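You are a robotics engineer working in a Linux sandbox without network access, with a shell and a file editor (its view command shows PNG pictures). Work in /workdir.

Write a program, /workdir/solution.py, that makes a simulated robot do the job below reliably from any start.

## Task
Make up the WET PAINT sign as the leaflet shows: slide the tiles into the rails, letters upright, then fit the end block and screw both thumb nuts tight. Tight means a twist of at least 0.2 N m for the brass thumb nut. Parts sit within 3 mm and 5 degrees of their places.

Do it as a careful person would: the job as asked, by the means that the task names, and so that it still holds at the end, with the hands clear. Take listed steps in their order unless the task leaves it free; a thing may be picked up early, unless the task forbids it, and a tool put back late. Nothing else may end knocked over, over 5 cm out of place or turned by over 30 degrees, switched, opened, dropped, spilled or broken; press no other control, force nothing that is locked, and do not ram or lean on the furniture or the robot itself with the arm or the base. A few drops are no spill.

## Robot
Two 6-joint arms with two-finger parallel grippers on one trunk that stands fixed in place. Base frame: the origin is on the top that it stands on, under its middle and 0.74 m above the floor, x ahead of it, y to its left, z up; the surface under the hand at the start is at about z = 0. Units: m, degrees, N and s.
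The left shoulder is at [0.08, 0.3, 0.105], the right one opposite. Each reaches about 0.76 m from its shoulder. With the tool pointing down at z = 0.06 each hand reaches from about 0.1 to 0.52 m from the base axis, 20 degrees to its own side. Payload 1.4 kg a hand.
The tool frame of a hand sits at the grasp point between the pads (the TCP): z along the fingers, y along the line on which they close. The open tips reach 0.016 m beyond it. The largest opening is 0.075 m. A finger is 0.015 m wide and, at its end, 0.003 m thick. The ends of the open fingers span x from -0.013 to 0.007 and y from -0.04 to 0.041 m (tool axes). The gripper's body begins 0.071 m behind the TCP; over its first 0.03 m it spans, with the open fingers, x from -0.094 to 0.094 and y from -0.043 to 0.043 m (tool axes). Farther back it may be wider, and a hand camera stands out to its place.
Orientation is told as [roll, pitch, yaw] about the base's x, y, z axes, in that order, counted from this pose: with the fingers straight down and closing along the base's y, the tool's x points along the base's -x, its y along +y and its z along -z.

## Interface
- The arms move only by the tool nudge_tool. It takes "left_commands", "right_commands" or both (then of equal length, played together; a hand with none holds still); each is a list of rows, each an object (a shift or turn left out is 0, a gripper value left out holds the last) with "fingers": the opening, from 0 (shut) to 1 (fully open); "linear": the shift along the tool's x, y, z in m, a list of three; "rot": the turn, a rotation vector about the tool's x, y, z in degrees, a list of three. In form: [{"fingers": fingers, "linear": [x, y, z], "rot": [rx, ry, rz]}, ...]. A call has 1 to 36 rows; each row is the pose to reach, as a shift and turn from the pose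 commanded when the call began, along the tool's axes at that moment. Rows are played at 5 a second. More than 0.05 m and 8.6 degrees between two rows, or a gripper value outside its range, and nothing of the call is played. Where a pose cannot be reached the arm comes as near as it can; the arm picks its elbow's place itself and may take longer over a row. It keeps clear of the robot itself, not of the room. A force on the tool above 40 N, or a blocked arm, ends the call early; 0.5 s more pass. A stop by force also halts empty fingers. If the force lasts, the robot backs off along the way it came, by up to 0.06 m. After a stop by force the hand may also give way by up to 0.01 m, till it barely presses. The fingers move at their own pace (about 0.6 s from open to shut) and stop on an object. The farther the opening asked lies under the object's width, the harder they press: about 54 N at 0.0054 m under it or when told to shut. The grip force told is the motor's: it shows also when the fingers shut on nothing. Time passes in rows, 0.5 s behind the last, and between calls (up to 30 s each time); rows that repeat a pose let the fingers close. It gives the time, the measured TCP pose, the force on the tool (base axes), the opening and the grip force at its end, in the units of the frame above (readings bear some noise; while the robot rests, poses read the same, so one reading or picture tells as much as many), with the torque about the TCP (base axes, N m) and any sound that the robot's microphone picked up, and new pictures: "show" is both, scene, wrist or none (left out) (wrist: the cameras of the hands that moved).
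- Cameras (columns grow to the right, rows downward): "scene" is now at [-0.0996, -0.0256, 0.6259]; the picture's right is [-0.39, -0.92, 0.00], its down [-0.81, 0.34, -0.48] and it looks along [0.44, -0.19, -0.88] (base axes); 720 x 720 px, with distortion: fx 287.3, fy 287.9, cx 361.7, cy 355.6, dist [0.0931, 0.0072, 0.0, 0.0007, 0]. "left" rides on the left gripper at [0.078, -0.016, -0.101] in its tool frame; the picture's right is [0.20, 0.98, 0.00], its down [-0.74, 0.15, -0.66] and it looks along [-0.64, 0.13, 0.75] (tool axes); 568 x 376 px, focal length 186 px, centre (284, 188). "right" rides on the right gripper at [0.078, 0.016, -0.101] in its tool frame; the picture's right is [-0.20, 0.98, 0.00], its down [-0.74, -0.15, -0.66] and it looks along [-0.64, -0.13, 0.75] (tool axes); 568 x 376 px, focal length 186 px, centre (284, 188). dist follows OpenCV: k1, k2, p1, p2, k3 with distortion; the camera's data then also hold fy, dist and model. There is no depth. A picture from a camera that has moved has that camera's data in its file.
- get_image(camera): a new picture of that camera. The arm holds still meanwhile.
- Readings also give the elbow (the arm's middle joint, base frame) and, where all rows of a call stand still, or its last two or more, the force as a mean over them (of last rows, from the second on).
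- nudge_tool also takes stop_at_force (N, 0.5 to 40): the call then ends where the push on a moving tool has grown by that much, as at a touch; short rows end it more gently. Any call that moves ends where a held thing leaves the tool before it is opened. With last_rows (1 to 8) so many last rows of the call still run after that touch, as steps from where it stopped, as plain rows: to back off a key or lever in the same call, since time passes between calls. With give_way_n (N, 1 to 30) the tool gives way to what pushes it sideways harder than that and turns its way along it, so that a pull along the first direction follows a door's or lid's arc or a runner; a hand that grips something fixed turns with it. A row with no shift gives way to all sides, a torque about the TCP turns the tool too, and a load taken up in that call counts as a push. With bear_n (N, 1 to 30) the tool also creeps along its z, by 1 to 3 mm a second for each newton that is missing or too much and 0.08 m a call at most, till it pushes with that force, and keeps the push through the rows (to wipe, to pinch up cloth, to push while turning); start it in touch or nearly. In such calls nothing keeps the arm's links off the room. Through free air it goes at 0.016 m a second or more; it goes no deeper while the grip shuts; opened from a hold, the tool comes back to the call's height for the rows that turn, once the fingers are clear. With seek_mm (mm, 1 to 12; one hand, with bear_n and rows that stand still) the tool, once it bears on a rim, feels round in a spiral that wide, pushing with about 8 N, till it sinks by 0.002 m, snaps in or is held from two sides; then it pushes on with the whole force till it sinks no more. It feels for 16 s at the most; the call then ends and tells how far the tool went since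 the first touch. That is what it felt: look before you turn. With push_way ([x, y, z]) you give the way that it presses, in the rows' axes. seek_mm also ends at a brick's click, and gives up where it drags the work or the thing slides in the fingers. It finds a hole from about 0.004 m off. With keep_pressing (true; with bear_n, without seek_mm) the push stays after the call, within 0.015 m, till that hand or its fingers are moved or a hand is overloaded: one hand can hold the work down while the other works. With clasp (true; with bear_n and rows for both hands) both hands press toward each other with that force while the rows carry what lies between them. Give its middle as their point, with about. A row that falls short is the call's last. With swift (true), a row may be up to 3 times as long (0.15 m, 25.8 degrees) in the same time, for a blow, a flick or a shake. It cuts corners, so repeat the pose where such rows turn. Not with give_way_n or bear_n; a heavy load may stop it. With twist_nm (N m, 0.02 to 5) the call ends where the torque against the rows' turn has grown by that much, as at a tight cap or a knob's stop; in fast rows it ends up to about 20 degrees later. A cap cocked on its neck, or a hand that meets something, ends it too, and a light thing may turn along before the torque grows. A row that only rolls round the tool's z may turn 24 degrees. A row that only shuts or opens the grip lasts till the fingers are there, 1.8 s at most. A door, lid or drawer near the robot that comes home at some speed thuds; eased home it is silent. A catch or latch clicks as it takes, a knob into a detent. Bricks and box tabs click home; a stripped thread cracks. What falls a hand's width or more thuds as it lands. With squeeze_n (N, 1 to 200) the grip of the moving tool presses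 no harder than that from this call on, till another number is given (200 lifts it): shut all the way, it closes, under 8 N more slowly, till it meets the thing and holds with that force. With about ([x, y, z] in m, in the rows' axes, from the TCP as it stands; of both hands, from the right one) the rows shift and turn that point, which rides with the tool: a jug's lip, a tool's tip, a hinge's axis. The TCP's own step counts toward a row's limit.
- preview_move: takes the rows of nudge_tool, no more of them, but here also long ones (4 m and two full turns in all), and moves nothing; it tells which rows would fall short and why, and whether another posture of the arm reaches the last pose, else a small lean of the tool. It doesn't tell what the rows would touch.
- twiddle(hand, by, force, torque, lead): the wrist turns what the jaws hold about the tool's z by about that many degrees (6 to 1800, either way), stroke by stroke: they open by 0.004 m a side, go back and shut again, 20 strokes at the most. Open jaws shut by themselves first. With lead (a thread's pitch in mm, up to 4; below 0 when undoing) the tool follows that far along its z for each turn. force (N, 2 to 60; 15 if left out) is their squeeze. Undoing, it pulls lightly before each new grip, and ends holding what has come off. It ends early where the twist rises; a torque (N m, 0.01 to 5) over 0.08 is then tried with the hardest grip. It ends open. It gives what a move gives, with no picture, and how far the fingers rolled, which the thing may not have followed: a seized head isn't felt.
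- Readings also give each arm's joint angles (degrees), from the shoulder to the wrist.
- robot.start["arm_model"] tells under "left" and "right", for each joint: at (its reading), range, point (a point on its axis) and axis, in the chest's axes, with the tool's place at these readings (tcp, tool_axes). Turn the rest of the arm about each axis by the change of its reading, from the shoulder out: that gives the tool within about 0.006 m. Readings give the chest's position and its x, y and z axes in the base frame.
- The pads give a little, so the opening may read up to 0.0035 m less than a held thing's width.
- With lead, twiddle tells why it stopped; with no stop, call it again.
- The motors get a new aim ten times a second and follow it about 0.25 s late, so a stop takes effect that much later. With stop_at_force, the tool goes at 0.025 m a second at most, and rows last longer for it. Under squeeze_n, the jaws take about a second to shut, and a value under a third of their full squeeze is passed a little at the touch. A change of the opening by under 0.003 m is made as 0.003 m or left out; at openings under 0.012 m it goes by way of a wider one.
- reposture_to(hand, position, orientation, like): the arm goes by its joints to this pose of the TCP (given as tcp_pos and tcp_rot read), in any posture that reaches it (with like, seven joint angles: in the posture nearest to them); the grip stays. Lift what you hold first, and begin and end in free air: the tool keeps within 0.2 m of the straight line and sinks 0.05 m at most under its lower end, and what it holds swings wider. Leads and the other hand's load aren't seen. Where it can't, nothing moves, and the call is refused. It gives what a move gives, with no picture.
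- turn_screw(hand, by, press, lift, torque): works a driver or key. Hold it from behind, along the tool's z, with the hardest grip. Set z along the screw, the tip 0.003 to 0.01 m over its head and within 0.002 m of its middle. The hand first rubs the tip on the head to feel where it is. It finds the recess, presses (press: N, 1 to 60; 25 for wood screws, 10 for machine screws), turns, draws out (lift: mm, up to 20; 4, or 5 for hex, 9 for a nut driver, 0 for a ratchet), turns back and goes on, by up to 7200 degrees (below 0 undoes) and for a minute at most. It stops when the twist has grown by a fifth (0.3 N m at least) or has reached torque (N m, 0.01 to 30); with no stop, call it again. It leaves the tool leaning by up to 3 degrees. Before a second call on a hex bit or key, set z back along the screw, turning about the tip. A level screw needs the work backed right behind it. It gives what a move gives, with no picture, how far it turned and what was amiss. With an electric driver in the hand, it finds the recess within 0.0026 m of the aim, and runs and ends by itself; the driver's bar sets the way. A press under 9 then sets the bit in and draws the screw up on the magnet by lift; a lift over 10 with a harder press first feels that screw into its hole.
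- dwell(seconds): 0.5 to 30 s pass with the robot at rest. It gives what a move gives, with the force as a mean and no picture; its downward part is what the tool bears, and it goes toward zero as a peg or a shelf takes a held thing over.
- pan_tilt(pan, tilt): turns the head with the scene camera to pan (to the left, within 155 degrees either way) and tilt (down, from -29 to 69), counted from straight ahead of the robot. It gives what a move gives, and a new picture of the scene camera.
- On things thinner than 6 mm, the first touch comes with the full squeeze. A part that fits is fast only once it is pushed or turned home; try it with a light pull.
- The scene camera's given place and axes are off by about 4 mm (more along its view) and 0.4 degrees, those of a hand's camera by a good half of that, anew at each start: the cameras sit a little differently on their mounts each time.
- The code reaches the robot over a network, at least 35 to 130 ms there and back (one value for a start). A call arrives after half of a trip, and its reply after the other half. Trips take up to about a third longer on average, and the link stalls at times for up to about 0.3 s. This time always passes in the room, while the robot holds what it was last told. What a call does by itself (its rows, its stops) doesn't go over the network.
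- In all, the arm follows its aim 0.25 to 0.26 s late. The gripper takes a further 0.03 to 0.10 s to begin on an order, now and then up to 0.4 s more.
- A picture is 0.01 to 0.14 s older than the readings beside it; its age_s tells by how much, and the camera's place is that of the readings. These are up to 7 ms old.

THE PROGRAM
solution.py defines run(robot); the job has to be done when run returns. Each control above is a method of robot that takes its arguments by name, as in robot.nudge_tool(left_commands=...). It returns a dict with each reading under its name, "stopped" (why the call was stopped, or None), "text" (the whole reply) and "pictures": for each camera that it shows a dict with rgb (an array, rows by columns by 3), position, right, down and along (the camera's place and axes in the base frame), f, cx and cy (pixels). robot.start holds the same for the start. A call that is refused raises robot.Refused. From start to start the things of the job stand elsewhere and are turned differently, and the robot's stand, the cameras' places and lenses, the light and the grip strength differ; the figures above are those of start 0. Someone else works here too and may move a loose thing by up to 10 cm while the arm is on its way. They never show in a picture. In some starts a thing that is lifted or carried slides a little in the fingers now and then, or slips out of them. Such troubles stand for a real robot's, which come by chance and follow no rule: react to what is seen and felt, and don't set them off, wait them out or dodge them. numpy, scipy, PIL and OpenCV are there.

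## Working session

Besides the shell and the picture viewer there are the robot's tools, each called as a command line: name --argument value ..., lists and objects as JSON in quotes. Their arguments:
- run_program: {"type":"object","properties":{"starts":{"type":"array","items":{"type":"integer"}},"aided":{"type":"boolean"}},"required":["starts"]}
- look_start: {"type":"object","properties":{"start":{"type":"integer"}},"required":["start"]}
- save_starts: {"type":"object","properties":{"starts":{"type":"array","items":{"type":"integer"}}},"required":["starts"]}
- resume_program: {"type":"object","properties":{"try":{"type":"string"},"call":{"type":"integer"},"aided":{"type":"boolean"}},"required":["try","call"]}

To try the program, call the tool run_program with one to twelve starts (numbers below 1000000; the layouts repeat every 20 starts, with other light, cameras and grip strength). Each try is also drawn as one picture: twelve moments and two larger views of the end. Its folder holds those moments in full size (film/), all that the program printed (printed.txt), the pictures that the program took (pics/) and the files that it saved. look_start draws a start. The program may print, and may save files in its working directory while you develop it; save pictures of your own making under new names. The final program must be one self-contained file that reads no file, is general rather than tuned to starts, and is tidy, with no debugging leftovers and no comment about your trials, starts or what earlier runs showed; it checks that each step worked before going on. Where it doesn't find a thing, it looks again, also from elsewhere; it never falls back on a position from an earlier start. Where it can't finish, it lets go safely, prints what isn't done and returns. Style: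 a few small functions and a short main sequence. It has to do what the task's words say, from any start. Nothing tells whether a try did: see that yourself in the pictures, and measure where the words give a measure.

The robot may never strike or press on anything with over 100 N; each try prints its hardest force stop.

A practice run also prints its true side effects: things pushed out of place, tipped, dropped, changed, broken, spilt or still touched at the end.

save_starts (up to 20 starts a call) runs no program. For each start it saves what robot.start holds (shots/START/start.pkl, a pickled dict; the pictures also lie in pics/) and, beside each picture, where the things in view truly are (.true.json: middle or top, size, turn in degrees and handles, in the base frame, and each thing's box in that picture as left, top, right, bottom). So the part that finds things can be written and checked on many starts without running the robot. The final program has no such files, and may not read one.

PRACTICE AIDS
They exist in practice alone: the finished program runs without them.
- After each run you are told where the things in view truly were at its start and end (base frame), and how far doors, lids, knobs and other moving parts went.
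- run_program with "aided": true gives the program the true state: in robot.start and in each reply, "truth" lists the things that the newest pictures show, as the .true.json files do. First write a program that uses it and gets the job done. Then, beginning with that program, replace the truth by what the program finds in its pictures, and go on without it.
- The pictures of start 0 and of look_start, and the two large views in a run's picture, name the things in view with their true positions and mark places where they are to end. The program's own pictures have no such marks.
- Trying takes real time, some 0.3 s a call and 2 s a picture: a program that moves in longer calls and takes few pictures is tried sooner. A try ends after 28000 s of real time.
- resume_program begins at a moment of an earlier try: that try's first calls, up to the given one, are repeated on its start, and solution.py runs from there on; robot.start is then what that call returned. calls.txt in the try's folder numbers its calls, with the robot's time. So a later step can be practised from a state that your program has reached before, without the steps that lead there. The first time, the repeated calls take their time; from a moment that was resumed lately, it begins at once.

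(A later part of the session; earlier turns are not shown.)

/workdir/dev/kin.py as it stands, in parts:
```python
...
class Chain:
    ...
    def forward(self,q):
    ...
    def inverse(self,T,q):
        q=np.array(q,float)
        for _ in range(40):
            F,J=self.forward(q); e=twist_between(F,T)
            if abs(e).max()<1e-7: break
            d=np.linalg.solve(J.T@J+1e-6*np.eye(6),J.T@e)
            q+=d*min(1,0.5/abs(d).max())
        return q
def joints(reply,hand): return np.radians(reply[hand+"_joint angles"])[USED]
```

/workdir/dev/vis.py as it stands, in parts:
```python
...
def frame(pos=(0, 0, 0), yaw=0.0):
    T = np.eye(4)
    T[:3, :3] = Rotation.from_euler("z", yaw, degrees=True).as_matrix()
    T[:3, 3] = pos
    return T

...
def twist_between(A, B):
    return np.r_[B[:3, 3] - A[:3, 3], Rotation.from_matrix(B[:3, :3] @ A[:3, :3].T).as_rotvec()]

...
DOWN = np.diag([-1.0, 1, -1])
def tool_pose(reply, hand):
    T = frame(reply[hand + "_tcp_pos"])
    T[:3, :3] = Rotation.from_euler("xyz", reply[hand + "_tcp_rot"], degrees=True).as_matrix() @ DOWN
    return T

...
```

```bash
cd /workdir/dev; cat > fric2.py <<'E'
from data import *
from kin import *
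for run in ['004_start10','004_start13']:
  start=pickle.load(open(f'../runs/{run}/log.pkl','rb'))[0][1]
  for h in ['left','right']:
    MOV=[m for m in pickle.load(open(f'../runs/{run}/mov.pkl','rb')) if m[0]==h]
    ch=Chain(start,h); rows=[]; qp=None
    for _,p,R,r in MOV:
        q=joints(r,h); T=frame(p); T[:3,:3]=R
        Tr=tool_pose(r,h); qr=ch.inverse(Tr,q); qc=ch.inverse(T,q)
        if np.linalg.norm(Tr[:3,3]-p)>.012:
            print('  lost after',len(rows),p,r['stopped'],[l for l in r['text'].split('\n') if 'short' in l or 'reach' in l or 'note' in l]); break
        if qp is not None: rows.append(np.r_[np.degrees(qc-qr),np.degrees(qc-qp),(Tr[:3,3]-p)*1000])
        qp=qc
    if not rows: continue
    rows=np.array(rows); print(run,h,len(rows),'pos lag mean',rows[:,12:].mean(0),'sd',rows[:,12:].std(0))
    for j in range(6):
        a=rows[rows[:,6+j]>1.5,j]; b=rows[rows[:,6+j]<-1.5,j]
        if len(a) and len(b): print('   j',j,'up %.2f+-%.2f down %.2f+-%.2f'%(a.mean(),a.std(),b.mean(),b.std()))
start=pickle.load(open(f'../runs/004_start10/log.pkl','rb'))[0][1]
ch=Chain(start,'right'); q0=joints(start,'right')
for z in (0.02,0.04,0.07,0.1,0.15):
    out=[]
    for tilt in (0,10,20,30):
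        ok=[]
        for r in np.arange(.05,.7,.005):
            T=frame((.06+r,-.3,z)); T[:3,:3]=Rotation.from_euler('y',-tilt,degrees=True).as_matrix()@DOWN
            q=ch.inverse(T,q0)
            if abs(twist_between(ch.forward(q)[0],T)).max()<1e-5 and (q>ch.limits[:,0]).all() and (q<ch.limits[:,1]).all(): ok.append(r)
        out.append((round(min(ok),3),round(max(ok),3)))
    print(z,np.array(out).tolist())
E
python3 fric2.py
```

```text
  lost after 3 [ 0.38 -0.02  0.09] None ['left hand out of reach, approached as far as the arm can: row 3 (row 3: joint 4 at its end (1 is at the shoulder); short by 0.006 m and 4.0 degrees)']
004_start10 left 3 pos lag mean [-0.21  0.69  1.67] sd [1.06 1.18 0.51]
   j 2 up 0.01+-0.00 down 0.03+-0.00
   j 3 up 0.03+-0.08 down -0.63+-0.00
   j 4 up 0.47+-0.00 down -0.26+-0.00
   j 5 up 0.26+-0.00 down -0.03+-0.06
004_start10 right 61 pos lag mean [ 0.01  0.21 -1.1 ] sd [1.05 0.93 1.39]
   j 0 up 0.00+-0.15 down -0.10+-0.17
   j 1 up 0.41+-0.28 down -0.39+-0.26
   j 2 up 0.02+-0.33 down -0.38+-0.44
   j 3 up 0.41+-0.30 down -0.20+-0.40
   j 4 up 0.15+-0.08 down -0.31+-0.09
   j 5 up 0.22+-0.20 down -0.32+-0.26
  lost after 1 [ 0.38 -0.04  0.09] None ['left hand out of reach, approached as far as the arm can: row 3 (row 3: joint 4 at its end (1 is at the shoulder); short by 0.021 m and 7.0 degrees)']
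004_start13 left 1 pos lag mean [2.13 1.76 1.69] sd [0. 0. 0.]
  lost after 0 [0.34 0.03 0.11] None ['right hand out of reach, approached as far as the arm can: row 13 (row 13: joint 4 at its end (1 is at the shoulder); short by 0.024 m and 8.0 degrees)']
0.02 [[0.05, 0.465], [0.05, 0.505], [0.05, 0.55], [0.055, 0.595]]
0.04 [[0.05, 0.455], [0.05, 0.5], [0.05, 0.545], [0.05, 0.59]]
0.07 [[0.05, 0.435], [0.05, 0.49], [0.05, 0.53], [0.05, 0.58]]
0.1 [[0.05, 0.41], [0.05, 0.47], [0.05, 0.52], [0.05, 0.565]]
0.15 [[0.105, 0.345], [0.08, 0.425], [0.065, 0.49], [0.05, 0.535]]
```

```bash
cd /workdir; cat > solution.py <<'E'
import numpy as np, pickle, cv2
from scipy.spatial.transform import Rotation as Ro
np.set_printoptions(precision=1,suppress=True,linewidth=200)
R0=np.diag([-1.,1,-1])
def rot(rpy): return Ro.from_euler('xyz',rpy,degrees=True).as_matrix()@R0
def run(robot):
    rng=np.random.default_rng(1)
    robot.reposture_to(hand='left',position=[0.06,.55,.2],orientation=[0,0,90])
    robot.reposture_to(hand='right',position=[0.06,-.55,.2],orientation=[0,0,-90])
    ims=[robot.pan_tilt(pan=p,tilt=t)['pictures']['scene']['rgb'][:,:,::-1] for p,t in ((70,45),(-70,45))]
    cv2.imwrite('room.png',np.hstack(ims))
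    r=robot.reposture_to(hand='right',position=[0.33,-.2,.07],orientation=[0,0,0])
    def pos(r): return np.array(r['right_tcp_pos'])*1000
    def step(d,n=1):
        return robot.nudge_tool(right_commands=[dict(linear=list(R0@d/1000))]*n)
    out=[]
    for n in (1,4):
        o=[]
        for k in range(6):
            r2=step(np.zeros(3),n); o.append(pos(r2)-pos(r)); r=r2
        print('zero',n,*o)
    for gain,n in ((1,1),(.6,1),(.6,4),(.35,1)):
        E=[]
        for t in range(6):
            goal=np.array([330,-200,70])+rng.uniform(-8,8,3); e=[]
            for k in range(9):
                r=step((goal-pos(r))*(gain if k else 1),n); e.append(pos(r)-goal)
            E.append(e)
        E=np.array(E); print(gain,n,'xy',np.sqrt((E[:,:,:2]**2).sum(2).mean(0)).round(2).tolist(),'z',np.sqrt((E[:,:,2]**2).mean(0)).round(2).tolist())
    print(*E[0])
    print(r['text'][-300:])
E
```

```text
(no output)
```

run_program --starts '[4]'

```text
start 4: the program crashed; ended at 0 s after 1 calls; force stops 0; side effects: none; picture: runs/005_start4/film.png
truly, at the start (base frame, m): railed sign board middle [0.393, -0.105, 0.019], turned 87.0 degrees; diamond tile middle [0.418, 0.169, 0.011], turned -85.0 degrees; letter w tile middle [0.438, -0.38, 0.011], turned -89.0 degrees; letter e tile middle [0.325, 0.252, 0.011], turned -85.0 degrees; letter t tile middle [0.247, 0.155, 0.011], turned -85.0 degrees; diamond tile middle [0.354, -0.457, 0.011], turned -89.0 degrees; letter p tile middle [0.239, 0.244, 0.011], turned -85.0 degrees; letter a tile middle [0.44, -0.455, 0.011], turned -89.0 degrees; letter i tile middle [0.411, 0.259, 0.011], turned -85.0 degrees; letter n tile middle [0.333, 0.162, 0.011], turned -85.0 degrees; letter t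 tile middle [0.352, -0.382, 0.011], turned -89.0 degrees; end block middle [0.386, -0.533, 0.01], turned -89.0 degrees; brass thumb nut middle [0.247, -0.275, 0.007], turned -129.0 degrees; tile tray middle [0.329, 0.207, 0.007], turned -85.0 degrees; end block tray middle [0.354, -0.46, 0.007], turned -89.0 degrees; wet paint sign leaflet middle [0.623, -0.082, 0.133], turned -90.0 degrees
truly, at the end (base frame, m): railed sign board middle [0.393, -0.105, 0.019], turned 87.0 degrees; diamond tile middle [0.418, 0.169, 0.011], turned -85.0 degrees; letter w tile middle [0.438, -0.38, 0.011], turned -89.0 degrees; letter e tile middle [0.325, 0.252, 0.011], turned -85.0 degrees; letter t tile middle [0.247, 0.155, 0.011], turned -85.0 degrees; diamond tile middle [0.354, -0.457, 0.011], turned -89.0 degrees; letter p tile middle [0.239, 0.244, 0.011], turned -85.0 degrees; letter a tile middle [0.44, -0.455, 0.011], turned -89.0 degrees; letter i tile middle [0.411, 0.259, 0.011], turned -85.0 degrees; letter n tile middle [0.333, 0.162, 0.011], turned -85.0 degrees; letter t tile middle [0.352, -0.382, 0.011], turned -89.0 degrees; end block middle [0.386, -0.533, 0.01], turned -89.0 degrees; brass thumb nut middle [0.247, -0.275, 0.007], turned -129.0 degrees; tile tray middle [0.329, 0.207, 0.007], turned -85.0 degrees; end block tray middle [0.354, -0.46, 0.007], turned -89.0 degrees; wet paint sign leaflet middle [0.623, -0.082, 0.133], turned -90.0 degrees
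Traceback (most recent call last):
  File "solution.py", line 8, in run
    robot.reposture_to(hand='left',position=[0.06,.55,.2],orientation=[0,0,90])
    ~~~~~~~~~~~~~~~~~~^^^^^^^^^^^^^^^^^^^^^^^^^^^^^^^^^^^^^^^^^^^^^^^^^^^^^^^^^
Refused: it found no way there; nothing moved
```

```bash
cd /workdir; sed -i 's/\[0.06,.55,.2\]/[0.06,.55,.14]/; s/\[0.06,-.55,.2\]/[0.0,-.53,.15]/' solution.py
```

```text
(no output)
```

run_program --starts '[4]' --aided true

```text
start 4: the program ran to its end; ended at 227 s after 233 calls; force stops 0; side effects: none; picture: runs/006_start4/film.png
truly, at the start (base frame, m): railed sign board middle [0.393, -0.105, 0.019], turned 87.0 degrees; diamond tile middle [0.418, 0.169, 0.011], turned -85.0 degrees; letter w tile middle [0.438, -0.38, 0.011], turned -89.0 degrees; letter e tile middle [0.325, 0.252, 0.011], turned -85.0 degrees; letter t tile middle [0.247, 0.155, 0.011], turned -85.0 degrees; diamond tile middle [0.354, -0.457, 0.011], turned -89.0 degrees; letter p tile middle [0.239, 0.244, 0.011], turned -85.0 degrees; letter a tile middle [0.44, -0.455, 0.011], turned -89.0 degrees; letter i tile middle [0.411, 0.259, 0.011], turned -85.0 degrees; letter n tile middle [0.333, 0.162, 0.011], turned -85.0 degrees; letter t tile middle [0.352, -0.382, 0.011], turned -89.0 degrees; end block middle [0.386, -0.533, 0.01], turned -89.0 degrees; brass thumb nut middle [0.247, -0.275, 0.007], turned -129.0 degrees; tile tray middle [0.329, 0.207, 0.007], turned -85.0 degrees; end block tray middle [0.354, -0.46, 0.007], turned -89.0 degrees; wet paint sign leaflet middle [0.623, -0.082, 0.133], turned -90.0 degrees
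truly, at the end (base frame, m): railed sign board middle [0.393, -0.105, 0.019], turned 87.0 degrees; diamond tile middle [0.418, 0.169, 0.011], turned -85.0 degrees; letter w tile middle [0.438, -0.38, 0.011], turned -89.0 degrees; letter e tile middle [0.325, 0.252, 0.011], turned -85.0 degrees; letter t tile middle [0.247, 0.155, 0.011], turned -85.0 degrees; diamond tile middle [0.354, -0.457, 0.011], turned -89.0 degrees; letter a tile middle [0.44, -0.455, 0.011], turned -89.0 degrees; letter i tile middle [0.411, 0.259, 0.011], turned -85.0 degrees; letter n tile middle [0.333, 0.162, 0.011], turned -85.0 degrees; letter t tile middle [0.352, -0.382, 0.011], turned -89.0 degrees; end block middle [0.386, -0.533, 0.01], turned -89.0 degrees; brass thumb nut middle [0.247, -0.275, 0.007], turned -129.0 degrees; end block tray middle [0.354, -0.46, 0.007], turned -89.0 degrees; wet paint sign leaflet middle [0.623, -0.082, 0.133], turned -90.0 degrees; tile tray middle [0.329, 0.207, 0.007], turned -85.0 degrees
zero 1 [0.  0.1 0. ] [0. 0. 0.] [-0.1  0.   0. ] [0. 0. 0.] [ 0.   0.  -0.1] [0. 0. 0.]
zero 4 [ 0.  -0.1  0. ] [0. 0. 0.] [0. 0. 0.] [ 0.   0.  -0.1] [0. 0. 0.] [0. 0. 0.]
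1 1 xy [1.57, 0.88, 0.99, 0.75, 0.64, 0.64, 0.55, 0.44, 0.48] z [0.89, 1.08, 0.58, 0.52, 0.76, 0.71, 0.35, 0.36, 0.21]
0.6 1 xy [1.82, 1.05, 0.77, 0.85, 0.92, 0.8, 0.73, 0.57, 0.44] z [1.29, 0.59, 0.61, 0.36, 0.41, 0.27, 0.51, 0.85, 0.67]
0.6 4 xy [1.72, 0.8, 0.52, 0.54, 0.6, 0.79, 0.7, 0.4, 0.38] z [1.44, 1.07, 0.92, 0.72, 0.68, 0.4, 0.64, 0.67, 0.86]
0.35 1 xy [3.45, 2.23, 1.64, 0.98, 0.94, 0.79, 0.83, 0.67, 0.62] z [3.15, 2.05, 1.66, 1.24, 0.76, 0.6, 0.5, 0.48, 0.44]
[ 0.1 -1.1 -3.4] [-0.2 -0.9 -3.3] [ 0.  -0.7 -2.5] [ 0.4 -0.6 -1.7] [ 0.1 -0.8 -0.5] [ 0.8 -0.2  0.1] [ 0.9 -0.3  0.1] [ 1.  -0.3  0.2] [0.8 0.1 0.5]
 0.0
right_joint angles: [16.3, 15.0, 0.0, 100.4, 64.7, 89.9, 16.3]
right_elbow: [0.145, -0.2751, 0.36]
right joints allow a turn about the tool's z of: [100.0, -140.0]
chest position: [0.0001, -0.0, 0.105]
chest axes: [[1.0, 0.0, 0.0], [0.0, 1.0, 0.0], [0.0, 0.0, 1.0]]
head pan, tilt: [-70.0, 45.1]
```

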